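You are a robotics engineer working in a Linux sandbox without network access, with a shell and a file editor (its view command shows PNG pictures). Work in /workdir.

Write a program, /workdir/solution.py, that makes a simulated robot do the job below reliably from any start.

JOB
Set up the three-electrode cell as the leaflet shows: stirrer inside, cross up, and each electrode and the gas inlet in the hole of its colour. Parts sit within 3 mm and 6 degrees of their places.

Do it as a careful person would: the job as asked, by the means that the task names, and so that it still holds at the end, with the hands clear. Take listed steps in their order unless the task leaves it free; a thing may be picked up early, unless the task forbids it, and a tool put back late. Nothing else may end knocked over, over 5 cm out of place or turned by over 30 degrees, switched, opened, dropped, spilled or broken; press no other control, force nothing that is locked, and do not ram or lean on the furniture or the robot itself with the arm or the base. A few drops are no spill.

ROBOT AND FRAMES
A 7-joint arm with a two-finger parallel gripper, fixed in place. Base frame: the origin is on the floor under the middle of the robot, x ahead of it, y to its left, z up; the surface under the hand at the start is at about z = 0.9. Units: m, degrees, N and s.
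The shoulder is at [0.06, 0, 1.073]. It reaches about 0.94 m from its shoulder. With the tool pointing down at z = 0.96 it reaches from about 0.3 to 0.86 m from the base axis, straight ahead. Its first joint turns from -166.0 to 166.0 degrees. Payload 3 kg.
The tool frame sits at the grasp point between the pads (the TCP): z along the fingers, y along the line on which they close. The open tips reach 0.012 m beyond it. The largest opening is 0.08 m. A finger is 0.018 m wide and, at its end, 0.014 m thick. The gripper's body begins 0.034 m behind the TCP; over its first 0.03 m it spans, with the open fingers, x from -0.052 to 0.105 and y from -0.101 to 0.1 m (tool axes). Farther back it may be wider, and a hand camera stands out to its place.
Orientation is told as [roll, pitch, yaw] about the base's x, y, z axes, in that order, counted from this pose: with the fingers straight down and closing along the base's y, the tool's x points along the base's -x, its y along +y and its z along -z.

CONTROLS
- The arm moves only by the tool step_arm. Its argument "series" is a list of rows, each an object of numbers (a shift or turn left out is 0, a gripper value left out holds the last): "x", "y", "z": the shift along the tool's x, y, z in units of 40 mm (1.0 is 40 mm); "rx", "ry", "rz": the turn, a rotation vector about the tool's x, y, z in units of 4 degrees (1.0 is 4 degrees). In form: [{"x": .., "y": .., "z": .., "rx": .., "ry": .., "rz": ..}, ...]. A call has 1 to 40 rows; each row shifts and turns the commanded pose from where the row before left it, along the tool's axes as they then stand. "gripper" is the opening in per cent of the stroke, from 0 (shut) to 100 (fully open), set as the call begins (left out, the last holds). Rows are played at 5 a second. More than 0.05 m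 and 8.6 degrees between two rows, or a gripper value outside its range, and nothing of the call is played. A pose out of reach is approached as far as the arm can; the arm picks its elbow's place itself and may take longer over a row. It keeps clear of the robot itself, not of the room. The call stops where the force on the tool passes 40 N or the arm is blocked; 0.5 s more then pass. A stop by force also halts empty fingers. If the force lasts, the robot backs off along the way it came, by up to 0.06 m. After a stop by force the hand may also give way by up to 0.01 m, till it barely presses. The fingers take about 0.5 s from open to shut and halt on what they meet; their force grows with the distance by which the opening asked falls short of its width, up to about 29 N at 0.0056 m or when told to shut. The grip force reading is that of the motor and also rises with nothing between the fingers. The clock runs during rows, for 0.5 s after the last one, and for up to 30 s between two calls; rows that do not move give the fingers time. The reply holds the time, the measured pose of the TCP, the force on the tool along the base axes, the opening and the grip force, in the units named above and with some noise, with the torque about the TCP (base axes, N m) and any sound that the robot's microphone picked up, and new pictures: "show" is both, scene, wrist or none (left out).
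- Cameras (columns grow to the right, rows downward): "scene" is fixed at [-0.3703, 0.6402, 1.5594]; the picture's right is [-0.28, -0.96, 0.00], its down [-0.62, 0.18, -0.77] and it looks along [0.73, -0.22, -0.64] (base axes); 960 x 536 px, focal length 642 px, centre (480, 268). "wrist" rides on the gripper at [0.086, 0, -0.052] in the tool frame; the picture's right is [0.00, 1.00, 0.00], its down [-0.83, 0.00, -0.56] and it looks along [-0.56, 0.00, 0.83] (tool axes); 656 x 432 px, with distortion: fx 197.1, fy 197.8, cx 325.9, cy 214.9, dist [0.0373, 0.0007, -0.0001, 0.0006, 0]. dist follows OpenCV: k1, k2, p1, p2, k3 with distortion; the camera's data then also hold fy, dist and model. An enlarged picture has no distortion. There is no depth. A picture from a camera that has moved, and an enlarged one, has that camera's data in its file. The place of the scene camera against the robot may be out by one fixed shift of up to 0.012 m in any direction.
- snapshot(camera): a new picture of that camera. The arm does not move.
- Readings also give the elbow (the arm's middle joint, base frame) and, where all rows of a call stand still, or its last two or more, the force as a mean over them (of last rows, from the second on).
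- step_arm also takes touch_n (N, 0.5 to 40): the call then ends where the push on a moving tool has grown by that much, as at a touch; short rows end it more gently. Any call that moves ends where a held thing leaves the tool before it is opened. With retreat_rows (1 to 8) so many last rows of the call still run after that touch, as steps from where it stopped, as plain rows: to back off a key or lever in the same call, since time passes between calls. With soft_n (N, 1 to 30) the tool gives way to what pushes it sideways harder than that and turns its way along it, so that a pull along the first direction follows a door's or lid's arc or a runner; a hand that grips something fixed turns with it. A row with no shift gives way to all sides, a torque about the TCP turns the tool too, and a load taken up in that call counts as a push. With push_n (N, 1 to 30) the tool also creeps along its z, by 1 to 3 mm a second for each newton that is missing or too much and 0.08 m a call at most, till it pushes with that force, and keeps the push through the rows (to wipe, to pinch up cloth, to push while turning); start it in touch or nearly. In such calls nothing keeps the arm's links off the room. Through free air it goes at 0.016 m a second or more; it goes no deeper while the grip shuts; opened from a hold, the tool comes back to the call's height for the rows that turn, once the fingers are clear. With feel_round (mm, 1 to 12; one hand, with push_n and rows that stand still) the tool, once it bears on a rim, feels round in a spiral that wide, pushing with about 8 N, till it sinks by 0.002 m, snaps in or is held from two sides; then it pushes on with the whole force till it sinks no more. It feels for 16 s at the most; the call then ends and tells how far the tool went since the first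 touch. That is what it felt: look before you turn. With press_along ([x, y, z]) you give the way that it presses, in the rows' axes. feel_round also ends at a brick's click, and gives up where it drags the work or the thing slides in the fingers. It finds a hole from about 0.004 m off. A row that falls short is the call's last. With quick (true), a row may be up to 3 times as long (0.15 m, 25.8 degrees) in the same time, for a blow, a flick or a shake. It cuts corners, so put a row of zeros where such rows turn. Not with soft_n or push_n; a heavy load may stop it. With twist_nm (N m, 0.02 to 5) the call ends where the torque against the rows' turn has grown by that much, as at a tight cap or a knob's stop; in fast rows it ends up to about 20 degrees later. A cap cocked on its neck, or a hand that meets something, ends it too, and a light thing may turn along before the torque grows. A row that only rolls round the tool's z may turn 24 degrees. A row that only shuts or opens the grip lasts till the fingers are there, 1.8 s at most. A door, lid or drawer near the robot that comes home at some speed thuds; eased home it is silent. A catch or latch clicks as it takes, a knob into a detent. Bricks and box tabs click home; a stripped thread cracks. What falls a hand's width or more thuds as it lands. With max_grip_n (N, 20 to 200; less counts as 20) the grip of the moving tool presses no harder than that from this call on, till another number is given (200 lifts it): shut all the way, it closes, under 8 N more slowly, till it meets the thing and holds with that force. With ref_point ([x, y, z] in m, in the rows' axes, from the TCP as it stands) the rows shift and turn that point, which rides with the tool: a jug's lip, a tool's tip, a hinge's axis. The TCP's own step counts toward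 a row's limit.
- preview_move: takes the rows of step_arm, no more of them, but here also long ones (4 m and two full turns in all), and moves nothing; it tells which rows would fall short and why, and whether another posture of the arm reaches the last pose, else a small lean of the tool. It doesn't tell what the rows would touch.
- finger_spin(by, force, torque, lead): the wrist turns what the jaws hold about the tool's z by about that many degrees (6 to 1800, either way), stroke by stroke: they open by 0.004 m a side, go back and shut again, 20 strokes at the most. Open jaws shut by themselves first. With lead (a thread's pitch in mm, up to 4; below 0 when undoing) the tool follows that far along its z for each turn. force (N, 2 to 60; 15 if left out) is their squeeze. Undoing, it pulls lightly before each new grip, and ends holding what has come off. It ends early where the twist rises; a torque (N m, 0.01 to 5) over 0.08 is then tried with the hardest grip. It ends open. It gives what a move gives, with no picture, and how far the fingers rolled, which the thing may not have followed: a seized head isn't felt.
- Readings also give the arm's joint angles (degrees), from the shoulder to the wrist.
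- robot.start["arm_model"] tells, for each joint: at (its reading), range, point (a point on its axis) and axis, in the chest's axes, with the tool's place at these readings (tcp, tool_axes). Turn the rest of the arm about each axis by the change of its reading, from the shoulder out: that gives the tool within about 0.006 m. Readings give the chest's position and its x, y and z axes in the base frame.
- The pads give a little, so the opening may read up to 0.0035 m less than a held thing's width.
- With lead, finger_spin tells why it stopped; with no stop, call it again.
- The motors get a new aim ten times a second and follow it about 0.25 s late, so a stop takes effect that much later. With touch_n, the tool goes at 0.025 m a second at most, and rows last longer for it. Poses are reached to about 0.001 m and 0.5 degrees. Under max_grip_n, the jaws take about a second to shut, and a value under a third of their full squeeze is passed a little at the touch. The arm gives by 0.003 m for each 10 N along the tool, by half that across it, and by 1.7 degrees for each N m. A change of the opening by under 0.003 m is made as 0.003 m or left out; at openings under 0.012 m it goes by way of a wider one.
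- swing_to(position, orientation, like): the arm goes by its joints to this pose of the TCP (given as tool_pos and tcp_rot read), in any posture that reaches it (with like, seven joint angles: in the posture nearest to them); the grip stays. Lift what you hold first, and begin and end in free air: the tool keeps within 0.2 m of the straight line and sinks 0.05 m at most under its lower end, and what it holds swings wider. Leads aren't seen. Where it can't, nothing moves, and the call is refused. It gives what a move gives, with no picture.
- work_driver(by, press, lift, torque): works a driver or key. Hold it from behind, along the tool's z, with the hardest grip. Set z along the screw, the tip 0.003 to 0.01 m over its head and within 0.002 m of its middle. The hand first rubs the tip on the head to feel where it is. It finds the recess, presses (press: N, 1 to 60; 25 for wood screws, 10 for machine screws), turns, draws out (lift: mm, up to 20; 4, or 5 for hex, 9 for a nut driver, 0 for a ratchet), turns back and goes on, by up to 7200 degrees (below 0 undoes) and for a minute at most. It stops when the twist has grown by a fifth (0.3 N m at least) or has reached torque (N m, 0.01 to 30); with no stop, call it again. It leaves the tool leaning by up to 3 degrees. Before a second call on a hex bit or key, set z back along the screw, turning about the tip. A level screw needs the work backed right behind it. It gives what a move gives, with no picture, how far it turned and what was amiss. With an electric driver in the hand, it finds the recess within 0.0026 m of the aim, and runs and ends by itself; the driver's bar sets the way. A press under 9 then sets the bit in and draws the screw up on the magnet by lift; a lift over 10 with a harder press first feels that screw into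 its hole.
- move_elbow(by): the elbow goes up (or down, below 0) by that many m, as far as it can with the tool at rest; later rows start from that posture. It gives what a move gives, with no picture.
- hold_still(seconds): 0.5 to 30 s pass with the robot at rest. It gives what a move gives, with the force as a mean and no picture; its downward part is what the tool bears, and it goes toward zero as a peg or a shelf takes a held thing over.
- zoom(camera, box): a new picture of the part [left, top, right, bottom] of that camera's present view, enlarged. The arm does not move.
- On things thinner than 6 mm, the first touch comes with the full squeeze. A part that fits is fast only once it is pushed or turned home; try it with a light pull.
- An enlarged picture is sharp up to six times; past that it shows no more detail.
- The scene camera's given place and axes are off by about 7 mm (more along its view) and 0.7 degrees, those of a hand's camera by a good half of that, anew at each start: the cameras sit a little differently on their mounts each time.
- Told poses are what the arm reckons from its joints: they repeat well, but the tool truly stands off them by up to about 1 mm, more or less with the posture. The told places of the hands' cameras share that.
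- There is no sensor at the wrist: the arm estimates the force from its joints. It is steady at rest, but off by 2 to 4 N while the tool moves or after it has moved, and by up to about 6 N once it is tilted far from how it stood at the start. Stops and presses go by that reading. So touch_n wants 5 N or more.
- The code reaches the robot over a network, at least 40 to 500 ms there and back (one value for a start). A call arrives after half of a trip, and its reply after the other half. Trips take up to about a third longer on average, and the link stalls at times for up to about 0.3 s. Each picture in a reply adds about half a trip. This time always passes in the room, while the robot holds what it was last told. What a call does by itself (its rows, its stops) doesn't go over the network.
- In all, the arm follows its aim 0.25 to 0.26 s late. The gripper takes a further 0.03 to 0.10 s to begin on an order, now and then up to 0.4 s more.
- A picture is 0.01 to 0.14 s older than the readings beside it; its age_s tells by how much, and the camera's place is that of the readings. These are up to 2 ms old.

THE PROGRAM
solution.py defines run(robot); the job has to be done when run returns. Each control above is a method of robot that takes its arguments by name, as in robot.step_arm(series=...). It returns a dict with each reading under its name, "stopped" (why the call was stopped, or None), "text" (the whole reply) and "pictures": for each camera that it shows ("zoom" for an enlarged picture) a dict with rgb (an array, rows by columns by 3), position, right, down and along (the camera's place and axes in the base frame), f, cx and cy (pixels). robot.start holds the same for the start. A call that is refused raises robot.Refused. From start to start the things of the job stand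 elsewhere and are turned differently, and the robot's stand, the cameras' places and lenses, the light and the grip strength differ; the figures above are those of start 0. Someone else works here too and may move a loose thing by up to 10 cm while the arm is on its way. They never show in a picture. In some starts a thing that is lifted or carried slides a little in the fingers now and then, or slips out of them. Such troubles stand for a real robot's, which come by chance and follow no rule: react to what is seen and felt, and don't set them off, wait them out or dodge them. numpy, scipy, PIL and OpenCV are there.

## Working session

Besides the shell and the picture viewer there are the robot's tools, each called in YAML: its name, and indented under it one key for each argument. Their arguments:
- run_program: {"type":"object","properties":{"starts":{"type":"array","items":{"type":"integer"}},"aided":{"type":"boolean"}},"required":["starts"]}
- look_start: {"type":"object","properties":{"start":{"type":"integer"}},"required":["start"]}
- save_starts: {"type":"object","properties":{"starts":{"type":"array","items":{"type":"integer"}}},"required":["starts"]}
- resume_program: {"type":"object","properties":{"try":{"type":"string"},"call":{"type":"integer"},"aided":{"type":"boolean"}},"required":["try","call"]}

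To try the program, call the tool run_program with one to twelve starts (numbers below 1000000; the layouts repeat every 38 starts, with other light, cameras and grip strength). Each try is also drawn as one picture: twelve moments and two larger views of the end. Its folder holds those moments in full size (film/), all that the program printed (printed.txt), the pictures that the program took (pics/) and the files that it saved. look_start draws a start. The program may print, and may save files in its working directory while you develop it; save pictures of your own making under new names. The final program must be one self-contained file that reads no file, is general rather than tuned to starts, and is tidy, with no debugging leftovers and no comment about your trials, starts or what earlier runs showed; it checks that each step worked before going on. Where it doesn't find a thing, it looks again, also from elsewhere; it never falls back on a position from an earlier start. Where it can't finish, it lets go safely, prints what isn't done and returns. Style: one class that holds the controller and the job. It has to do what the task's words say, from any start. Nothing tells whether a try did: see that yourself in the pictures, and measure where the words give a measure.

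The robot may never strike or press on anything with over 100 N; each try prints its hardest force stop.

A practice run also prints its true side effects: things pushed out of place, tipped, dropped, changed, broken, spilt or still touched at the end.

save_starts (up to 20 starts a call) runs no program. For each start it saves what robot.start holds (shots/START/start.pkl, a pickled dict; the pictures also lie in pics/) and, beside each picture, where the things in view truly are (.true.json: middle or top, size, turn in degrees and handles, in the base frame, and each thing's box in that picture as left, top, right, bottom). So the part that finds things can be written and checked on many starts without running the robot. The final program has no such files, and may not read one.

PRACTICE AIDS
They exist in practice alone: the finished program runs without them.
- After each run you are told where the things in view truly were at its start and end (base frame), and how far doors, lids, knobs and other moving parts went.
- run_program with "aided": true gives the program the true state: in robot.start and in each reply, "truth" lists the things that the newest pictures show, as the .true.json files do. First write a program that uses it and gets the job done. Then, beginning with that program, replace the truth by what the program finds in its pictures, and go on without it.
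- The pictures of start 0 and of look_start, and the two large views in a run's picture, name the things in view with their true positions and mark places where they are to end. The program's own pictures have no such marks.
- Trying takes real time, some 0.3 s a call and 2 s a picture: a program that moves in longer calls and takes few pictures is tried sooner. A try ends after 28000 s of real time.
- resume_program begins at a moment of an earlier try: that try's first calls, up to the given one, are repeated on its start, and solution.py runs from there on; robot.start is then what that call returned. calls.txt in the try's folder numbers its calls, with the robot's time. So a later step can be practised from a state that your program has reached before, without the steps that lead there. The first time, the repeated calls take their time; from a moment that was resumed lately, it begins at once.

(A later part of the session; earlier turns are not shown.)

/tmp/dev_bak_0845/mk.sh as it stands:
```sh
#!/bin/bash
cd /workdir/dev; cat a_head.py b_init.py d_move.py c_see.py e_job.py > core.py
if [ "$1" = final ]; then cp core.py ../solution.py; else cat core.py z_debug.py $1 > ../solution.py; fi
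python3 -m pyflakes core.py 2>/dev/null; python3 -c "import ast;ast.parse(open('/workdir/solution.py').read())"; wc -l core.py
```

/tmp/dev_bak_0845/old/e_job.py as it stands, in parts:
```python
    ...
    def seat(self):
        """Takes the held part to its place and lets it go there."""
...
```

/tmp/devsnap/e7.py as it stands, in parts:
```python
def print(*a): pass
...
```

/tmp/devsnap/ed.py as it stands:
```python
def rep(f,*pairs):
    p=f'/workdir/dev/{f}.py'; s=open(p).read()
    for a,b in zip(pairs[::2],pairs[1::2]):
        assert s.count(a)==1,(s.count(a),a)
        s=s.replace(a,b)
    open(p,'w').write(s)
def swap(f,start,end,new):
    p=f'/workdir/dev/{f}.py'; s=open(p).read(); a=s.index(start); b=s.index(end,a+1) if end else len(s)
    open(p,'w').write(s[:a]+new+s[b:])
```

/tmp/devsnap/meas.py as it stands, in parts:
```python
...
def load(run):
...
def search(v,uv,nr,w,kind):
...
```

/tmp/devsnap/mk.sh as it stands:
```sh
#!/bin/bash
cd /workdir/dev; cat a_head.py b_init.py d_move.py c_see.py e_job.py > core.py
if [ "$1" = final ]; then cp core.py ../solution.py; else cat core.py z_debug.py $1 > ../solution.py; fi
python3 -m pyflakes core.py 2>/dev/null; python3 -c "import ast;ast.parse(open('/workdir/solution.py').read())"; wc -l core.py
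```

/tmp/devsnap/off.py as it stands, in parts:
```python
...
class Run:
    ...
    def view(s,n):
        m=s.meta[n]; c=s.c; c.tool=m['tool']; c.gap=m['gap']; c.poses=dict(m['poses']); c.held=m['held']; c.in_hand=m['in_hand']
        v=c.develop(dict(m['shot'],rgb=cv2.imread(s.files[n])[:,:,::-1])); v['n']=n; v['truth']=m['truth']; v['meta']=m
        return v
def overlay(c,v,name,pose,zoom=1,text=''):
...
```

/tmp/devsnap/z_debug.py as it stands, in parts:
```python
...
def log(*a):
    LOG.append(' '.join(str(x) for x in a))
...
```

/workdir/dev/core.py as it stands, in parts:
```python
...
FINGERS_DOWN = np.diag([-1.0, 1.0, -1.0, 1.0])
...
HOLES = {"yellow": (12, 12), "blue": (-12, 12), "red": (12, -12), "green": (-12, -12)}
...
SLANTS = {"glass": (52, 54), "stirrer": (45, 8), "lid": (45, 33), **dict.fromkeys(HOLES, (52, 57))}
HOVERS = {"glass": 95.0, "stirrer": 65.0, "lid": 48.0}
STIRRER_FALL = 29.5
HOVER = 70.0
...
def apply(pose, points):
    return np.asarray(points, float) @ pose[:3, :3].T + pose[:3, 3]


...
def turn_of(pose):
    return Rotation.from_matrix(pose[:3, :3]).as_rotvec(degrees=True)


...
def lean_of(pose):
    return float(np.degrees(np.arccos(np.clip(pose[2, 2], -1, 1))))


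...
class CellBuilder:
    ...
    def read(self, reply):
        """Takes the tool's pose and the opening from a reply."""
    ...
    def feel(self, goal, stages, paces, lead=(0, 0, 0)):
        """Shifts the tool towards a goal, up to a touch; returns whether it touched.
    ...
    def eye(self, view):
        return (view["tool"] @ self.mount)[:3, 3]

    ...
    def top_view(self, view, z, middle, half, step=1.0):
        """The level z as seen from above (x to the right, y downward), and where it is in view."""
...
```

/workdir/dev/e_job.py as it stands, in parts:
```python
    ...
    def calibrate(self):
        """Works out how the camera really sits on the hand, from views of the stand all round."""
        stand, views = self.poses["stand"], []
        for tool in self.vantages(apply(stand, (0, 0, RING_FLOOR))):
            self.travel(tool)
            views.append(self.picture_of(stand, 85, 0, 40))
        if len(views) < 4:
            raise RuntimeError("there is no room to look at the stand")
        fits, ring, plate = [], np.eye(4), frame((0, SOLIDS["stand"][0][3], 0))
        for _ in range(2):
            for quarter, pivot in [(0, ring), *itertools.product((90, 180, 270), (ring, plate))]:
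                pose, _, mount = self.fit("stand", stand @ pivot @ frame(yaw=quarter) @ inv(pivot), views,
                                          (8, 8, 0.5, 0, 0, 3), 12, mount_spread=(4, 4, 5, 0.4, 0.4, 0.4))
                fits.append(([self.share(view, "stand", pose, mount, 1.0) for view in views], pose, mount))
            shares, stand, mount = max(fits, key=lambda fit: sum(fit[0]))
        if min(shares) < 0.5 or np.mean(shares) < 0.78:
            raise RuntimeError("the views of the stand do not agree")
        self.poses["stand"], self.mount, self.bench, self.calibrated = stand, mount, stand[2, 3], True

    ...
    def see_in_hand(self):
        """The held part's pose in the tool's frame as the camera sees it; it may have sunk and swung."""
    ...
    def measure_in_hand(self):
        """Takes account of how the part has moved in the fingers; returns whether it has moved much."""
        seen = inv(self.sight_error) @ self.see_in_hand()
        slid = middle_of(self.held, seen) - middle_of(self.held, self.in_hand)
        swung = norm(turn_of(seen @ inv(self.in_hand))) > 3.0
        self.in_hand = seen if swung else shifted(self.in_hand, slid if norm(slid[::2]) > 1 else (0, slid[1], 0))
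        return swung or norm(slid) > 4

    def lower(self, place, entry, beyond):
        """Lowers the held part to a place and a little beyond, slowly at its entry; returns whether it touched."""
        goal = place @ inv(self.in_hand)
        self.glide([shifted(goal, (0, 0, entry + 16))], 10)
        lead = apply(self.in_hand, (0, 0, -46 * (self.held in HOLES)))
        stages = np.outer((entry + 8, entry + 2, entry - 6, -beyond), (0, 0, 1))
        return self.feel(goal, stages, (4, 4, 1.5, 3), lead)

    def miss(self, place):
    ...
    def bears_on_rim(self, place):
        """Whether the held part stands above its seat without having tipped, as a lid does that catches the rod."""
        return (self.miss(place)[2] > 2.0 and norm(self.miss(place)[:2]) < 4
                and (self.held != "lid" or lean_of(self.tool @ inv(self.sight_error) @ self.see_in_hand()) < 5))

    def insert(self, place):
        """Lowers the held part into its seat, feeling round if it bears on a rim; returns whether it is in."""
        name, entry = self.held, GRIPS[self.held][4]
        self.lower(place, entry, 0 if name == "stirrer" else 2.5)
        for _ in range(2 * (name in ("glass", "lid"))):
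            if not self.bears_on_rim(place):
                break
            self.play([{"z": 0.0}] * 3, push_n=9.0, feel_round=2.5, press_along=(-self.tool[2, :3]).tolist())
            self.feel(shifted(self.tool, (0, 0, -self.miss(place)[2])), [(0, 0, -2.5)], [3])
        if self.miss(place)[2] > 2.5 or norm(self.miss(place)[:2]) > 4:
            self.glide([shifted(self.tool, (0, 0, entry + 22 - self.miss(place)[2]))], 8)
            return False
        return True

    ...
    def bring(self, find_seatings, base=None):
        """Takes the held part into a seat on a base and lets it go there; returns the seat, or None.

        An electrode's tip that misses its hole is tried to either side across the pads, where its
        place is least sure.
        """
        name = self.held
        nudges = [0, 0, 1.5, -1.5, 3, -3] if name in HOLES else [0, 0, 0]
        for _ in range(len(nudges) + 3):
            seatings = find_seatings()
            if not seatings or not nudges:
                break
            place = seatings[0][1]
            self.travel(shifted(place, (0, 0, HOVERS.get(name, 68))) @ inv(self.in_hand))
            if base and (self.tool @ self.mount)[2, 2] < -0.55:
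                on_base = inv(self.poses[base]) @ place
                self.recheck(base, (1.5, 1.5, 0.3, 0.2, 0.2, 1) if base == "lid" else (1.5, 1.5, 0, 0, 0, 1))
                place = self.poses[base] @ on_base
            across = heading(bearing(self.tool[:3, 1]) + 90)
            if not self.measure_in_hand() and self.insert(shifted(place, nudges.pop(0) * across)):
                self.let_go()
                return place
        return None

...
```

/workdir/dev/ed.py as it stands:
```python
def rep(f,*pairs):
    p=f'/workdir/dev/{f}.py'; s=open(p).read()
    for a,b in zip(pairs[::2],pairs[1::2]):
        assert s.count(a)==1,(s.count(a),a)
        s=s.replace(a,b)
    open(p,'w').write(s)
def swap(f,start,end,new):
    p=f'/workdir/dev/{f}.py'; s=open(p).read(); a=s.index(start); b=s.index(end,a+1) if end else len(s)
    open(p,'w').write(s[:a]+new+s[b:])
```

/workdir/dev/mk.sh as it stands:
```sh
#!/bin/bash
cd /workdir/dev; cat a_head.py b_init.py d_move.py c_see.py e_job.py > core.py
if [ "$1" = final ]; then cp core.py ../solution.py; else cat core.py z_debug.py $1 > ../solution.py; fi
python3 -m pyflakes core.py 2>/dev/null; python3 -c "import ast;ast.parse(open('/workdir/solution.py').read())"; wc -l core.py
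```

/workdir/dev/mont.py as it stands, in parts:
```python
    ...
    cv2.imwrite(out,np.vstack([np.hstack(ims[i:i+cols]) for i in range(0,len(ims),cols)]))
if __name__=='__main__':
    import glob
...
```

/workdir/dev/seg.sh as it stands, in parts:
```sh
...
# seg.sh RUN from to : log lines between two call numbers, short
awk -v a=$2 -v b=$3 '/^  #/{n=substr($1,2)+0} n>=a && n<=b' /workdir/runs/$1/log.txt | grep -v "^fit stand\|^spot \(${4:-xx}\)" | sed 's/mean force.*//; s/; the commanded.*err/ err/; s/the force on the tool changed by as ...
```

```bash
cd /workdir/dev; grep -n "===== " ../runs/054_start237/log.txt | head -20; awk '/===== lid/{f=1} f' ../runs/054_start237/log.txt | sed 's/mean force.*//; s/; the commanded.*err/ err/; s/the force on the tool changed by as much as was asked/TOUCH/; s/  */ /g; s/'"'"'//g; s/rows //' | cut -c1-200 | head -90
```

```text
20:===== glass
61:===== stirrer
100:===== stirrer
152:===== lid
225:===== lid
242:===== lid
280:===== yellow
315:===== blue
349:===== red
382:===== green
===== lid
 #121 t210 7 [ 330.5 500.2 1264.8] [-0.2, 2.8, 61.9] F [1.2, -1.4, 0.4] w 0.0274 0.1 err [ 0.1 -0.4 0.2] [-0.2 0.2 0.1]
spot stand [122, 123, 124, 125] 4 ERR 1.3 2.2 -0.6 a0.2 lean 0.0/0
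spot lid [122, 123, 124, 125] 6 ERR -1.9 6.3 -5.4 a-0.7 lean 0.7/0
spot yellow [122, 123, 124, 125] 6 ERR 1.0 0.0 -0.6 lean 0.0/0
spot blue [122, 123, 124, 125] 6 ERR 1.3 1.4 -0.6 lean 0.0/0
spot red [122, 123, 124, 125] 6 ERR 0.3 0.0 -0.6 lean 0.0/0
spot green [122, 123, 124, 125] 6 ERR 0.6 0.1 -0.6 lean 0.0/0
 #126 t216 12 [ 20. 713.1 1004.8] [0.0, -0.6, 71.2] F [0.9, -0.8, 1.9] w 0.0274 0.0 err [-1. -1.1 -0.2] [ 0.1 -0.1 -0.1]
 #127 t218 4 {gripper: 100.0} [ 20. 713.1 1004.9] [0.0, -0.6, 71.2] F [0.8, -0.8, 1.8] w 0.0799 0.1 
spot lid [128] 2 ERR 0.6 -0.2 -0.8 a-0.5 lean 0.2/0
 #129 t220 3 [ 96.1 684.2 989.8] [0.4, 0.0, 71.3] F [1.1, -0.9, 1.5] w 0.0799 0.1 err [0.3 0.3 0.1] [ 0.2 -0.2 -0.2]
grip lid r 685 roll -16 slant 0 80 True room 35.5
spot lid [130] 2 ERR 0.4 -0.5 -0.2 a-0.5 lean 0.2/0
fit lid [128, 130] share 1.00 moved [-0. 0. -0.] ERR 0.5 -0.2 -0.5 a-0.5 lean 0.3/0
 #131 t222 4 {gripper: 100.0} [ 96. 684.2 989.8] [0.3, 0.0, 71.3] F [1.0, -0.9, 1.5] w 0.0799 0.0 
 #132 t223 3 [ 95.5 684.7 975.5] [0.3, -0.1, 71.8] F [0.2, -1.3, 1.5] w 0.0799 0.1 err [ 0.7 -0.3 0.5] [ 0.1 -0.1 0.3]
 #133 t225 7 {touch_n: 7.0} [ 96.4 683.5 949.7] [0.3, -0.1, 71.8] F [1.8, 0.0, 3.2] w 0.0799 0.0 err [-0.3 1. -0.3] [ 0. -0. 0.]
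 #134 t227 5 {touch_n: 7.0} [ 95.4 684.1 929.7] [0.3, -0.1, 71.8] F [1.6, -0.1, 2.2] w 0.0799 0.1 err [-0.1 -0.1 -0.3] [ 0. -0. 0.]
 #135 t228 4 {touch_n: 7.0} [ 96. 684.3 920. ] [0.3, -0.1, 71.8] F [2.4, -1.2, 1.9] w 0.0799 0.0 err [0.2 0.5 0. ] [ 0. -0. 0.]
 #136 t230 4 {gripper: 0.0} [ 95.8 684.2 920.1] [0.3, -0.1, 71.8] F [2.4, -1.0, 1.6] w 0.0583 32.0 
see lid 137 [ 0.6 -0.6 -0.4] [0.1 0.1 0.1] prior ERR 0.7 -0.1 -0.5 a0.5 lean 0.3/0
 #138 t231 4 [ 95.4 684.1 949.9] [0.3, -0.1, 71.8] F [2.0, -1.3, -0.9] w 0.0583 32.4 err [-0.2 -0.3 -0.2] [ 0. -0. 0.]
 #139 t237 22 [ 377.4 594.8 1052.2] [0.3, 0.0, -1.2] F [2.2, -2.3, -1.4] w 0.0583 31.7 err [-0.8 0.3 1.1] [0.2 0.1 0.3]
fit stand [140] share 0.76 moved [-1. -2.1 0. ] ERR 0.4 0.1 -0.6 a0.4 lean 0.0/0
fit stand [140] share 0.76 moved [-1. -2.1 0. ] ERR 0.4 0.1 -0.6 a0.4 lean 0.0/0
see lid 141 [-0.1 -0.5 0. ] [ 0. -0. 0.] prior ERR 0.5 -0.5 -0.4 a0.5 lean 0.3/0
 #142 t238 2 [ 377.3 593.8 1043.9] [0.3, 0.0, -1.7] F [1.0, -1.6, -0.1] w 0.0583 31.9 err [ 0.1 -0.3 -0.2] [ 0.2 0.1 -0.4]
 #143 t240 3 {touch_n: 7.0} [ 376.8 593. 1035.9] [0.3, 0.0, -1.7] F [1.1, -2.3, -0.3] w 0.0583 31.5 err [-0.4 0.5 -0.2] [ 0. 0. -0.]
 #144 t241 3 {touch_n: 7.0} [ 377.3 593. 1030.6] [0.3, 0.0, -1.7] F [0.4, -1.7, 0.5] w 0.0583 31.9 err [0.1 0.4 0.5] [ 0. 0. -0.]
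 #145 t243 7 {touch_n: 7.0} [ 377.7 593.4 1022.4] [-0.1, 0.2, -1.5] F [1.5, -1.9, 2.3] w 0.0583 31.6 err [0.5 0. 0.3] [-0.4 -0.2 0.2]
 #146 t245 9 {touch_n: 7.0} [ 376.8 593.6 1008.6] [0.1, 0.2, -1.3] F [0.9, -2.4, 1.1] w 0.0583 31.6 stopped in row 8: TOUCH err [-0.5 -0. 8. ] [0.2 0. 0.2]
see lid 147 [ 1.6 -0. -0.4] [-0.3 24.2 -0.2] prior ERR 1.3 -1.8 16.0 a-2.6 lean 0.1/25
 #148 t248 7 [ 377.5 594. 1050. ] [0.1, 0.2, -1.8] F [1.8, -0.1, -2.4] w 0.0583 32.0 err [ 0.7 -0.4 -0.1] [ 0. 0. -0.5]
PRINT not in lid
 #149 t248 2 [ 377.6 594.1 1050.7] [0.1, 0.2, -1.3] F [2.6, -1.0, -1.4] w 0.0583 31.9 err [ 0.4 -0.6 -0.4] [ 0. -0.1 0. ]
fit stand [150] share 0.74 moved [-0.1 -0. 0. ] ERR 0.2 0.1 -0.6 a0.4 lean 0.0/0
fit stand [150] share 0.75 moved [-0.1 -0. 0. ] ERR 0.2 0.1 -0.6 a0.4 lean 0.0/0
see lid 151 [ 1.7 -0. -0.4] [-0.3 24.2 -0.1] prior ERR 1.1 -1.3 15.1 a-2.6 lean 0.1/25
PRINT in hand lid [ 5.6 -0.5 19.4] change [ 5.6 0. -1.3] [-0.3 24.2 -0.2]
 #152 t251 5 [ 374.4 593.4 1051.1] [-0.2, -24.2, -1.3] F [0.9, 0.5, -0.4] w 0.0583 32.0 err [0.5 0.2 0.5] [0.1 0.1 0.2]
see lid 153 [ 0.1 0. -0.1] [-0.1 0. -0.1] prior ERR 1.2 -0.8 -0.9 a-0.4 lean 0.1/0
 #154 t252 2 [ 373.4 593.5 1042.4] [-0.4, -24.2, -1.7] F [-0.1, -1.0, 2.0] w 0.0583 31.6 err [-1.2 0.2 -0.6] [-0.3 0.1 -0.2]
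 #155 t253 3 {touch_n: 7.0} [ 374.5 593.7 1036.4] [-0.4, -24.1, -1.7] F [-0.4, -1.3, 1.2] w 0.0583 31.3 err [0.7 0. 0.8] [-0. -0.1 0. ]
 #156 t254 3 {touch_n: 7.0} [ 374.6 593.4 1029.2] [-0.4, -24.1, -1.7] F [0.8, 0.0, 2.6] w 0.0583 31.6 err [ 0.3 0.3 -0.4] [ 0. -0. 0.]
 #157 t257 7 {touch_n: 7.0} [ 374.5 593.6 1023.3] [-0.4, -24.1, -1.7] F [-0.3, -0.7, 2.9] w 0.0583 31.2 stopped in row 7: TOUCH err [1. 0.1 1.6] [ 0. -0. 0.]
see lid 158 [ 0.2 -0. -0.1] [-0.1 1.6 -0. ] prior ERR 1.4 -1.5 1.3 a0.1 lean 0.2/2
PRINT feel lid
PRINT MOVED cell stand t257-271 cur lid [-6. -1. 0.] 2.0 0
PRINT MOVED glass cell t257-271 cur lid [-6. -1. 0.] 1.0 0
PRINT MOVED stirrer disc t257-271 cur lid [-6. -1. 0.] 2.0 0
 #159 t271 3 {push_n: 9.0, feel_round: 2.5, press_along: [0.40833046038138504, 0.006372733000139443, 0.9128119321080522]} [ 370.4 592.1 1006. ] [0.9, -24.4, -3.1] F [-0.7, -2.7, 2.3] w 0.0583 32.0 
 #160 t272 4 {touch_n: 7.0} [ 370.4 592.1 1005.7] [1.4, -24.4, -3.3] F [1.1, -1.3, 2.9] w 0.0583 31.5 stopped in row 4: TOUCH err [ 2.4 -0.1 5.3] [ 0.4 0. -0.2]
see lid 161 [ 1.7 0.1 -2.2] [-1.7 5.1 -0.7] prior ERR 3.1 -0.8 1.7 a-2.8 lean 1.5/6
 #162 t274 7 [ 370.3 592.6 1048.6] [1.3, -24.3, -3.3] F [0.0, -0.9, -1.1] w 0.0583 32.3 err [-0.5 -0.5 -0.7] [-0.1 -0.1 -0. ]
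PRINT not in lid
 #163 t276 2 [ 374.3 593.9 1051.2] [-0.2, -24.2, -1.7] F [-0.5, -1.5, 0.3] w 0.0583 32.2 err [ 0.4 -0.3 0.7] [-0.1 0.1 -0.2]
see lid 164 [ 1.4 0.1 -2. ] [-2.2 4.1 -1.7] prior ERR 2.7 -0.7 1.2 a-2.8 lean 0.1/5
PRINT in hand lid [ 7.6 -0.2 17.1] change [ 2.1 0.3 -2.3] [-2.2 4.1 -1.8]
 #165 t277 2 [ 375.7 593.8 1048.3] [-1.4, -28.3, -3.2] F [1.8, 1.5, 0.5] w 0.0583 32.4 err [-0.4 -0.1 -0.7] [0.2 0.1 0.2]
see lid 166 [ 0.3 0. -0.2] [-0.4 0. -0.6] prior ERR 0.9 -1.5 -0.3 a-0.4 lean 0.1/0
 #167 t278 2 [ 376.1 594. 1043. ] [-1.3, -28.3, -3.7] F [0.0, 1.0, 1.7] w 0.0583 31.9 err [ 0.7 -0.3 0.6] [ 0.1 0.1 -0.2]
 #168 t280 4 {touch_n: 7.0} [ 375.9 593.5 1033.1] [-1.3, -28.3, -3.7] F [-0.6, 1.2, -0.3] w 0.0583 32.3 err [-0.3 0.2 -1. ] [-0. 0. 0.]
 #169 t281 3 {touch_n: 7.0} [ 375.3 593.3 1028.7] [-1.3, -28.3, -3.7] F [-0.6, -0.2, 2.9] w 0.0583 31.6 err [-0. 0.4 0.7] [-0. 0. 0.]
 #170 t283 7 {touch_n: 7.0} [ 375.6 593.3 1020.5] [-1.5, -27.9, -3.6] F [2.3, -1.8, 1.8] w 0.0583 31.7 err [0.1 0.4 0.4] [-0.2 -0.4 0.1]
 #171 t285 9 {touch_n: 7.0} [ 375.3 593.7 1010.6] [-1.5, -27.9, -3.4] F [2.0, -1.4, 5.2] w 0.0583 32.0 stopped in row 6: TOUCH err [ 5.2 0.4 10.8] [0.1 0. 0.2]
see lid 172 [6.2 0.1 6.2] [-0.5 9. -1.6] prior ERR 1.2 -1.8 12.9 a-1.6 lean 0.3/21
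 #173 t287 6 [ 375.3 593.7 1048.2] [-1.5, -27.9, -3.5] F [0.3, -1.4, -1.5] w 0.0583 31.9 err [0. 0. 0.1] [-0. -0. -0.1]
PRINT not in lid
PRINT relay lid
 #174 t294 26 [184.9 707.5 947.3] [-1.8, -28.3, 103.1] F [2.2, -3.2, -0.9] w 0.0583 31.7 err [-0.5 0.2 -0.6] [-0.4 0.1 -0.1]
PRINT Trouble: the lid is not to be seen in the fingers.
 #176 t296 7 [ 190.5 675.2 1009.4] [-1.6, -27.9, 103.4] F [1.4, -1.2, -2.8] w 0.0583 32.2 err [0.6 0.3 0.2] [ 0.3 -0.4 0.3]
===== lid
 #177 t300 18 [ 330.1 498.2 1264. ] [0.0, 2.7, 62.0] F [0.5, 0.3, -0.5] w 0.0583 32.0 err [-1.8 0.6 -0.7] [-0. 0.3 0.1]
spot stand [178, 179, 180, 181] 4 ERR 0.8 0.3 -0.6 a-0.0 lean 0.0/0
spot yellow [178, 179, 180, 181] 6 ERR 1.4 -0.8 -0.6 lean 0.0/0
spot blue [178, 179, 180, 181] 6 ERR 0.9 0.3 -0.6 lean 0.0/0
spot red [178, 179, 180, 181] 6 ERR 0.5 -0.7 -0.6 lean 0.0/0
spot green [178, 179, 180, 181] 6 ERR 0.8 -0.6 -0.6 lean 0.0/0
 #182 t306 16 [ 370.7 593.4 1048.1] [-1.4, -28.0, -2.2] F [1.1, -0.4, 1.5] w 0.0583 32.0 err [-0.3 -0.4 -1. ] [-0.1 -0.2 -0.3]
see lid 183 [6.3 0.1 6.2] [-0.5 9. -1.6] prior ERR 1.5 -1.2 13.4 a-1.4 lean 0.2/20
PRINT in hand lid [15.2 -0.2 22.5] change [ 7.5 -0. 5.4] [-0.5 9. -1.6]
PRINT relay lid
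 #184 t311 18 [187.1 709.3 961.4] [-1.3, -27.9, -2.2] F [0.3, 0.2, 1.6] w 0.0583 31.9 err [-0.6 0.5 0.5] [ 0.1 -0.1 0. ]
 #185 t315 17 {touch_n: 7.0} [187.2 709.6 925.6] [-1.2, -28.2, -2.3] F [-0.5, -0.3, -0.6] w 0.0583 32.6 stopped in row 15: TOUCH err [ 4.4 -0.1 8.1] [ 0.1 0.3 -0.1]
 #186 t316 4 {gripper: 87.375} [187.3 710. 926.2] [-1.8, -28.1, -2.0] F [0.0, -0.1, 4.3] w 0.0695 0.0 
 #187 t318 7 [159.4 712. 978.9] [-1.8, -28.1, -2.0] F [0.3, 0.0, 1.1] w 0.0695 0.0 err [ 0.2 0.8 -0.3] [-0. -0. -0.]
 #188 t320 4 {gripper: 96.875} [159.5 712. 978.9] [-1.8, -28.1, -2.0] F [0.2, 0.0, 1.1] w 0.0774 0.0 
 #189 t322 7 [ 126.3 714.9 1041. ] [-1.8, -28.1, -2.1] F [-0.1, -0.2, 2.3] w 0.0774 0.1 err [-0.1 0.5 0.5] [-0. -0. -0.1]
```

```bash
cd /workdir/runs; for d in 0[2-5]*; do if [ -f $d/log.txt ]; then n=$(grep -c "===== lid" $d/log.txt); if [ $n -gt 0 ]; then echo "$d lid:$(grep -cE 'PRINT (not in|feel) lid' $d/log.txt) gl:$(grep -cE 'PRINT (not in|feel) glass' $d/log.txt) el:$(grep -cE 'PRINT not in (yellow|red|blue|green)' $d/log.txt)"; fi; fi; done > /tmp/cnt.txt; wc -l /tmp/cnt.txt; grep -v "lid:0 gl:0 el:0" /tmp/cnt.txt | tr '\n' ';'; cut -c1-3 /tmp/cnt.txt | uniq -c | tr '\n' ';'; ls /workdir/shots/0; python3 -c "
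import json,glob
for f in glob.glob('/workdir/shots/0/pics/*.true.json')[:1]:
    for t in json.load(open(f)): print(t)
" | cut -c1-400
```

```text
85 /tmp/cnt.txt
028_start14 lid:1 gl:0 el:0;028_start4 lid:2 gl:0 el:0;029_start12 lid:3 gl:0 el:0;029_start19 lid:0 gl:0 el:3;031_start38 lid:3 gl:0 el:0;031_start43 lid:3 gl:0 el:1;032_start39 lid:0 gl:0 el:5;032_start42 lid:6 gl:0 el:0;032_start49 lid:0 gl:0 el:3;032_start82 lid:0 gl:0 el:2;036_start64 lid:4 gl:0 el:0;038_start60 lid:2 gl:0 el:0;038_start73 lid:0 gl:0 el:1;038_start74 lid:1 gl:0 el:0;042_start134 lid:0 gl:0 el:1;042_start62 lid:0 gl:0 el:3;042_start97 lid:0 gl:0 el:1;052_start200 lid:1 gl:0 el:2;052_start203 lid:1 gl:0 el:0;052_start205 lid:1 gl:0 el:0;052_start216 lid:1 gl:0 el:0;052_start225 lid:3 gl:0 el:0;053_start305 lid:0 gl:0 el:3;054_start237 lid:4 gl:0 el:0;      6 028;      3 029;      3 030;     11 031;     12 032;      6 036;     12 038;     12 042;      2 044;      5 052;      7 053;      6 054;pics
start.pkl
time_s
things
```

```bash
cd /workdir/runs; for d in 028_start14 028_start4 029_start12 031_start38 031_start43 032_start42 036_start64 038_start60 038_start74; do echo "== $d"; awk '/===== lid/{f=1} f' $d/log.txt | grep -m1 -B9 -E "PRINT (not in|feel) lid" | grep -E "touch_n|see lid" | sed 's/mean force.*//; s/; the commanded.*err/ err/; s/the force on the tool changed by as much as was asked/TOUCH/; s/  */ /g; s/'"'"'//g; s/rows //; s/{touch_n: 7.0}//; s/ w 0.0[0-9]* [0-9.]*//' | cut -c1-150; done; cat /workdir/shots/0/things 2>/dev/null | head -5; ls /workdir/shots/0/pics /workdir/shots/0/things
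```

```text
== 028_start14
see lid 168 [-0.2 0.2 0.4] [ 0.2 -2.7 -1.1] prior ERR 0.5 0.3 5.2 a-0.8 lean 0.3/3
 #170 t318 3  [ 273.5 668. 1036.8] [-0.2, 0.5, 4.9] F [0.9, -0.5, 0.8] err [ 0.1 -0.3 -0.2] [ 0. 0. -0.]
 #171 t319 3  [ 273.3 666.9 1031.4] [-0.2, 0.5, 4.9] F [0.7, -0.1, -0.1] err [-0.2 0.8 0.4] [ 0. 0. -0.]
 #172 t322 7  [ 273.1 668.3 1024. ] [-0.2, 0.6, 4.9] F [1.1, 1.2, 2.8] err [-0.2 -0.7 1. ] [ 0. -0.1 0. ]
 #173 t324 9  [ 272.9 668.5 1008.5] [-0.1, 0.4, 4.7] F [2.5, 4.6, 1.3] stopped in row 8: TOUCH err [-0.5 -0.9 7. ] [ 0.1 0.2 -0.2]
== 028_start4
see lid 132 [ 0.1 -0.2 0. ] [-0.1 0. -0. ] prior ERR -0.2 -0.2 0.7 a0.1 lean 0.2/0
 #134 t236 3  [ 257.2 530.7 1039.7] [-0.1, 30.1, -116.0] F [-1.8, 2.1, 0.6] err [ 0.1 -0.3 -0.1] [-0. -0. -0.]
 #135 t237 3  [ 257.2 530.4 1034. ] [-0.1, 30.1, -116.0] F [-0.6, -0.4, 1.5] err [ 0.2 -0.5 0.3] [-0. -0. -0.]
 #136 t239 7  [ 256.3 531.6 1025.7] [-0.1, 30.1, -116.0] F [-0.1, 1.7, 0.6] err [-0.2 0.9 -0.3] [-0. -0. -0.]
 #137 t242 9  [ 256.6 531.7 1009.4] [0.0, 30.1, -115.8] F [-0.4, 2.2, 2.2] stopped in row 9: TOUCH err [-3. 0.7 4.1] [-0. 0. 0.2]
== 029_start12
see lid 141 [0.1 0.3 0.1] [-0. 0. -0.] prior ERR -0.8 -0.7 2.1 a-0.1 lean 0.2/0
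 #143 t262 4  [ 430.3 556.1 1039.5] [-0.1, 52.1, -122.1] F [-0.8, 0.1, -3.6] err [ 0.6 0.2 -0.3] [-0. -0. 0.]
 #144 t263 3  [ 431.6 556.1 1034.3] [-0.1, 52.1, -122.1] F [0.2, 0.9, -1.8] err [-0.5 -0.9 -0.3] [-0. -0. 0.]
 #145 t265 7  [ 431.1 556.4 1027. ] [0.2, 52.1, -121.5] F [2.0, 2.3, 0.3] err [-1. -0.4 0.1] [-0.2 -0. 0.4]
 #146 t268 9  [ 431.3 556.1 1013.6] [0.2, 52.2, -121.4] F [1.7, -1.9, -3.7] stopped in row 7: TOUCH err [-7.4 -0.8 5.2] [-0.1 -0.1 0.1]
== 031_start38
see lid 129 [-0. -0.1 0. ] [-0. 0. -0.] prior ERR -0.7 0.2 1.5 a-0.6 lean 0.4/0
 #131 t228 3  [ 253.8 529.2 1037.4] [0.1, 0.0, 20.4] F [-0.8, -0.5, -0.9] err [-0.4 -0.1 -0.2] [0. 0.1 0. ]
 #132 t230 3  [ 254.2 529.3 1031.9] [0.1, 0.1, 20.4] F [-0.5, -1.0, -0.5] err [-0. -0. 0.3] [ 0. -0.1 -0. ]
 #133 t232 7  [ 254.5 529.1 1024.1] [0.2, -0.1, 20.5] F [-3.0, -3.1, 2.6] err [0.2 0.3 0.5] [0.1 0.2 0.1]
 #134 t234 9  [ 254. 529. 1010.2] [0.3, -0.1, 20.3] F [-0.8, -2.7, 2.2] stopped in row 7: TOUCH err [-0.2 0.1 8.1] [ 0.1 0. -0.2]
== 031_start43
see lid 172 [ 0.1 0.8 -0. ] [-0. 0. -0.] prior ERR -0.7 -1.0 1.8 a0.2 lean 0.3/0
 #174 t329 4  [ 428.1 487.3 1037.4] [-0.1, -10.1, 61.2] F [0.6, 2.7, 0.4] err [-0.5 0.6 -0.9] [ 0. -0.1 0. ]
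 #175 t331 3  [ 427.5 488.1 1033. ] [-0.1, -10.2, 61.2] F [0.1, 1.0, -0.3] err [ 0.1 -0.3 0.6] [-0. 0.1 -0. ]
 #176 t333 7  [ 427.1 487.7 1025.3] [-0.3, -10.3, 61.2] F [-1.1, -1.0, 3.1] err [-0.3 -0.4 1. ] [-0.2 0.1 -0. ]
 #177 t335 9  [ 427.2 488.6 1011.2] [-0.1, -10.1, 61.2] F [-0.7, 0.2, 0.7] stopped in row 7: TOUCH err [ 1.8 -0.7 8.1] [ 0.2 -0.2 0. ]
== 032_start42
see lid 103 [ 0. -0.3 0. ] [ 0. 0. -0.] prior ERR -0.8 -1.0 0.5 a0.3 lean 0.1/0
 #105 t168 4  [ 257.3 531.6 1038.2] [-0.4, -9.8, 74.2] F [0.0, -0.3, 2.1] err [-0.4 0.6 0.3] [ 0. -0.1 0. ]
 #106 t169 3  [ 256.8 532.9 1032.1] [-0.4, -9.9, 74.2] F [1.0, 1.1, 3.4] err [ 0.7 -0.2 -0. ] [-0. 0.1 -0. ]
 #107 t171 7  [ 256.8 531.6 1025.2] [-0.3, -10.0, 74.2] F [0.4, -1.6, 5.0] err [-0.3 0.2 1.3] [ 0.1 0.1 -0. ]
 #108 t173 9  [ 257.1 531.8 1010.7] [-0.4, -9.8, 74.2] F [1.8, -0.4, 3.4] stopped in row 7: TOUCH err [1.2 0.4 8.1] [-0.1 -0.2 0. ]
== 036_start64
see lid 100 [ 0. -0.3 -0. ] [-0. 0. 0.] prior ERR 0.2 -0.2 0.7 a0.6 lean 0.1/0
 #102 t178 4  [ 252.6 556.5 1037.5] [0.1, 0.2, -131.6] F [-0.3, 0.3, -1.4] err [-1.1 -0.2 0.2] [ 0. -0. 0.]
 #103 t180 3  [ 251.2 555.8 1031. ] [0.1, 0.2, -131.6] F [0.4, 1.2, -0.2] err [ 0.4 0.4 -0.3] [ 0. -0. 0.]
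 #104 t182 7  [ 251.3 555.7 1024. ] [-0.1, 0.4, -131.4] F [-3.7, 0.5, 2.9] err [0.4 0.2 0.7] [-0.2 -0.2 0.2]
 #105 t184 9  [ 251.4 556.2 1011. ] [0.0, 0.2, -131.3] F [-4.2, 2.7, 2.9] stopped in row 7: TOUCH err [-0.1 0.6 9.2] [0.1 0.2 0.1]
== 038_start60
see lid 118 [ 0.7 -0.1 -0.7] [ 0.1 -0. 0.1] prior ERR -1.3 -0.5 11.6 a0.0 lean 10.3/10
see lid 121 [ 0.4 -0.1 -0.3] [-0.2 -0. -0.2] prior ERR 0.2 0.0 -0.4 a0.1 lean 0.2/0
 #123 t205 3  [ 307.2 495.4 1039.8] [0.0, -29.7, 159.5] F [-1.3, -1.8, 2.3] err [-0.4 -0.2 0.8] [-0.1 0. -0. ]
 #124 t206 3  [ 306.5 495.7 1033.6] [0.0, -29.7, 159.5] F [-0.5, -1.2, 1.6] err [ 0.2 -0.2 0.2] [-0. 0. -0.]
 #125 t208 7  [ 306.6 495.5 1025.3] [-0.1, -29.8, 159.5] F [1.6, -3.2, 5.6] err [-0.1 -0.3 0. ] [-0.1 0.1 -0. ]
 #126 t211 9  [ 306.3 496.4 1009.1] [0.0, -29.6, 159.5] F [-0.6, -2.3, 3.1] stopped in row 8: TOUCH err [3.1 0.5 4.3] [ 0.1 -0.2 0. ]
== 038_start74
see lid 165 [-0.5 0.2 0.3] [-0.2 -0.3 -0. ] prior ERR -0.7 -1.7 14.7 a0.5 lean 12.3/12
see lid 169 [-0.1 0.1 0.1] [-0. -0.1 0. ] prior ERR -1.2 1.2 1.4 a0.2 lean 0.2/0
 #171 t332 3  [ 704. 40.2 1037. ] [0.1, 0.2, -54.8] F [-0.3, -1.3, -0.9] err [ 0.3 -0.1 0.1] [-0. 0. 0.]
 #172 t333 3  [ 703.4 41. 1031.3] [0.1, 0.2, -54.8] F [1.1, -1.1, -0.8] err [-0.7 -0.1 0.4] [-0. 0. 0.]
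 #173 t336 7  [ 703.2 40.7 1024.7] [0.1, -0.2, -54.6] F [0.4, -0.5, 0.4] stopped in row 7: TOUCH err [-0.6 0.2 1.8] [-0. 0.4 0.2]
/workdir/shots/0/pics:
000_scene.json
000_scene.png
000_scene.true.json
000_wrist.json
000_wrist.png
000_wrist.true.jsonls: cannot access '/workdir/shots/0/things': No such file or directory
```

```bash
cd /workdir/dev; cat > /tmp/a.py <<'E'
exec(open('/workdir/dev/off.py').read())
R=Run('054_start237'); ims=[]
for n in (128,130,140,141):
    v=R.view(n); ims.append(cv2.resize(overlay(R.c,v,'lid',None),(656,432)))
cv2.imwrite('/tmp/m.png',np.vstack([np.hstack(ims[:2]),np.hstack(ims[2:])]))
E
python3 /tmp/a.py
```

```text
(no output)
```

View /tmp/m.png

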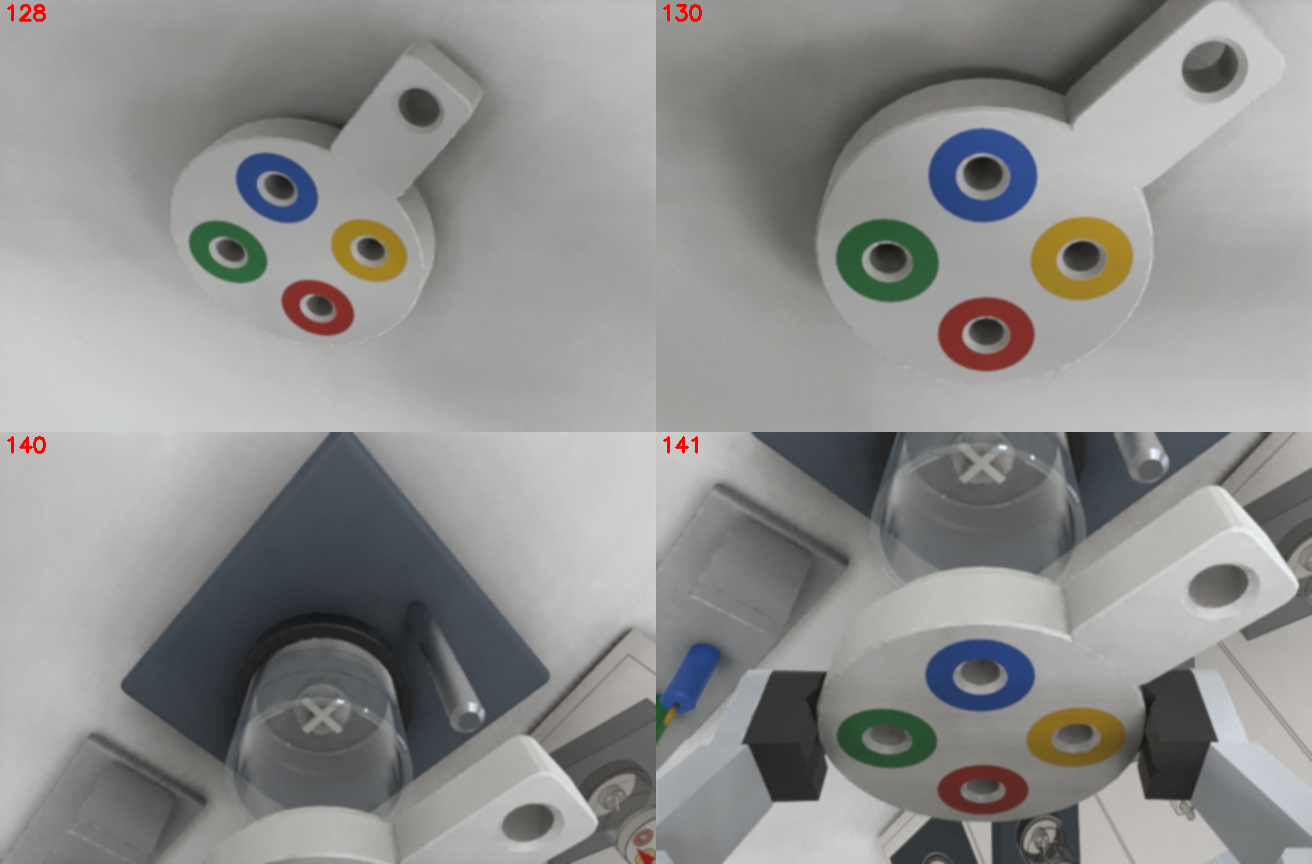

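```bash
cd /workdir/dev; cat > /tmp/b.py <<'E'
exec(open('/workdir/dev/off.py').read())
import re
from scipy.optimize import least_squares
def first(run):
    L=open(f'/workdir/runs/{run}/log.txt').read().split('\n')
    i=next(k for k,l in enumerate(L) if l.startswith('===== lid'))
    for k in range(i,len(L)):
        if L[k].startswith('fit stand') and L[k+1].startswith('see lid') and L[k+2].startswith('  #') and 'touch_n' in L[k+3]:
            ns=int(re.search(r'\[(\d+)\]',L[k]).group(1)); nl=int(L[k+1].split()[2])
            bad=any(('not in lid' in l or 'feel lid' in l) for l in L[k+2:k+10])
            tools=[]
            for l in L[k+3:k+6]:
                m=re.search(r'\} \[([^\]]*)\] \[([^\]]*)\]',l); p=np.array(m.group(1).split(),float); r=[float(x) for x in m.group(2).split(',')]
                T=np.eye(4); T[:3,:3]=Rotation.from_euler('xyz',r,degrees=True).as_matrix(); T[:3,3]=p; tools.append(T@FINGERS_DOWN)
            return ns,nl,bad,tools
if __name__=='__main__':
    ims=[]
    for run in ['054_start237','054_start85','054_start252','054_start216','054_start220','054_start47','053_start242','053_start258']:
        R=Run(run); f=first(run)
        if not f: continue
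        ns,nl,bad,tools=f
        S=[x for x in R.fits if x[0]=='stand' and x[1]==[ns]][-1][2]; Ld=[x for x in R.fits if x[0]=='lid' and x[1]==[nl]][-1][2]
        col=[]
        for n,P,z in ((ns,S,114),(nl,Ld,19)):
            v=R.view(n); p=apply(P,(0,50,z)); rgb,_=R.c.top_view(v,p[2],p,10,0.1)
            im=np.clip(rgb*200,0,255).astype(np.uint8)[:,:,::-1].copy()
            for r in (27,40,55): cv2.circle(im,(100,100),r,(0,0,255),1)
            cv2.putText(im,run[9:]+(' bad' if bad else ''),(2,14),0,0.5,(0,255,0),1); col.append(im)
        ims.append(np.vstack(col))
    cv2.imwrite('/tmp/m.png',np.hstack(ims))
E
python3 /tmp/b.py
```

```text
(no output)
```

View /tmp/m.png

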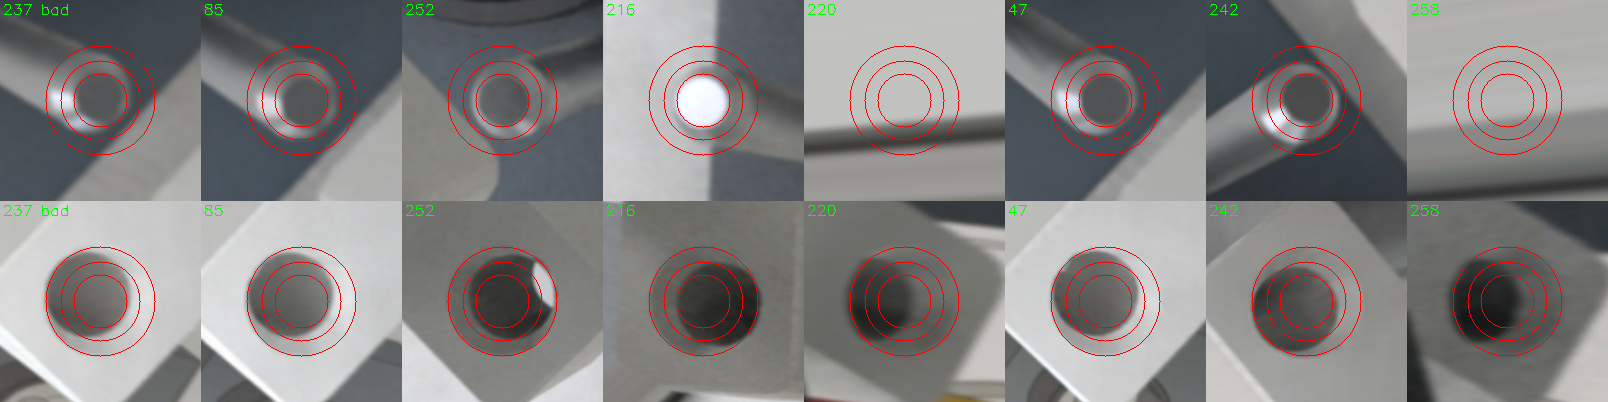

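```bash
cd /workdir/dev; cat x9.py; python3 - <<'E'
from ed import *
rep('a_head',
'''HOVERS = {"glass": 95.0, "stirrer": 65.0, "lid": 48.0}
''','''# The point of a part that first meets its seat, where that is not the middle of its foot.
LEADS = {"lid": (0, 50, 7), **dict.fromkeys(HOLES, (0, 0, -46))}
HOVERS = {"glass": 95.0, "stirrer": 65.0, "lid": 48.0}
''')
rep('e_job',
'''        swung = norm(turn_of(seen @ inv(self.in_hand))) > 3.0
''','''        swung = norm(turn_of(seen @ inv(self.in_hand))) > (1.5 if self.held == "lid" else 3.0)
''',
'''        lead = apply(self.in_hand, (0, 0, -46 * (self.held in HOLES)))
        stages = np.outer((entry + 8, entry + 2, entry - 6, -beyond), (0, 0, 1))
        return self.feel(goal, stages, (4, 4, 1.5, 3), lead)
''','''        lead = apply(self.in_hand, LEADS.get(self.held, (0, 0, 0)))
        return (self.feel(goal, np.outer((entry + 8, entry + 2, entry - 8), (0, 0, 1)), (4, 4, 1.5), lead)
                or self.has_tipped() or self.feel(goal, [(0, 0, -beyond)], [3], lead))

    def has_tipped(self):
        """Whether a held lid has swung in the fingers, as it does when its tab catches on the rod."""
        return self.held == "lid" and lean_of(self.tool @ inv(self.sight_error) @ self.see_in_hand()) > 3
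''',
'''        """Whether the held part stands above its seat without having tipped, as a lid does that catches the rod."""
        return (self.miss(place)[2] > 2.0 and norm(self.miss(place)[:2]) < 4
                and (self.held != "lid" or lean_of(self.tool @ inv(self.sight_error) @ self.see_in_hand()) < 5))
''','''        """Whether the held glass or lid stands level on the rim of its seat."""
        miss = self.miss(place)
        return self.held in ("glass", "lid") and 2 < miss[2] < 16 and norm(miss[:2]) < 4 and not self.has_tipped()
''',
'''        for _ in range(2 * (name in ("glass", "lid"))):
''','''        for _ in range(2):
''',
'''        nudges = [0, 0, 1.5, -1.5, 3, -3] if name in HOLES else [0, 0, 0]
        for _ in range(len(nudges) + 3):
''','''        nudges = [0, 0, 1.5, -1.5, 3, -3] if name in HOLES else [0] * 4
        for _ in range(9):
''')
E
./mk.sh x9.py
```

```text
_ins=Debug.insert
def _insert(s,place):
    if s.held=='lid' and not getattr(s,'once',0):
        s.once=1; a=int(abs(place[0,3])*1000)%4*90; print('mis-aim',a); place=place@frame(2.5*heading(a))
    return _ins(s,place)
Debug.insert=_insert
1460 core.py
```

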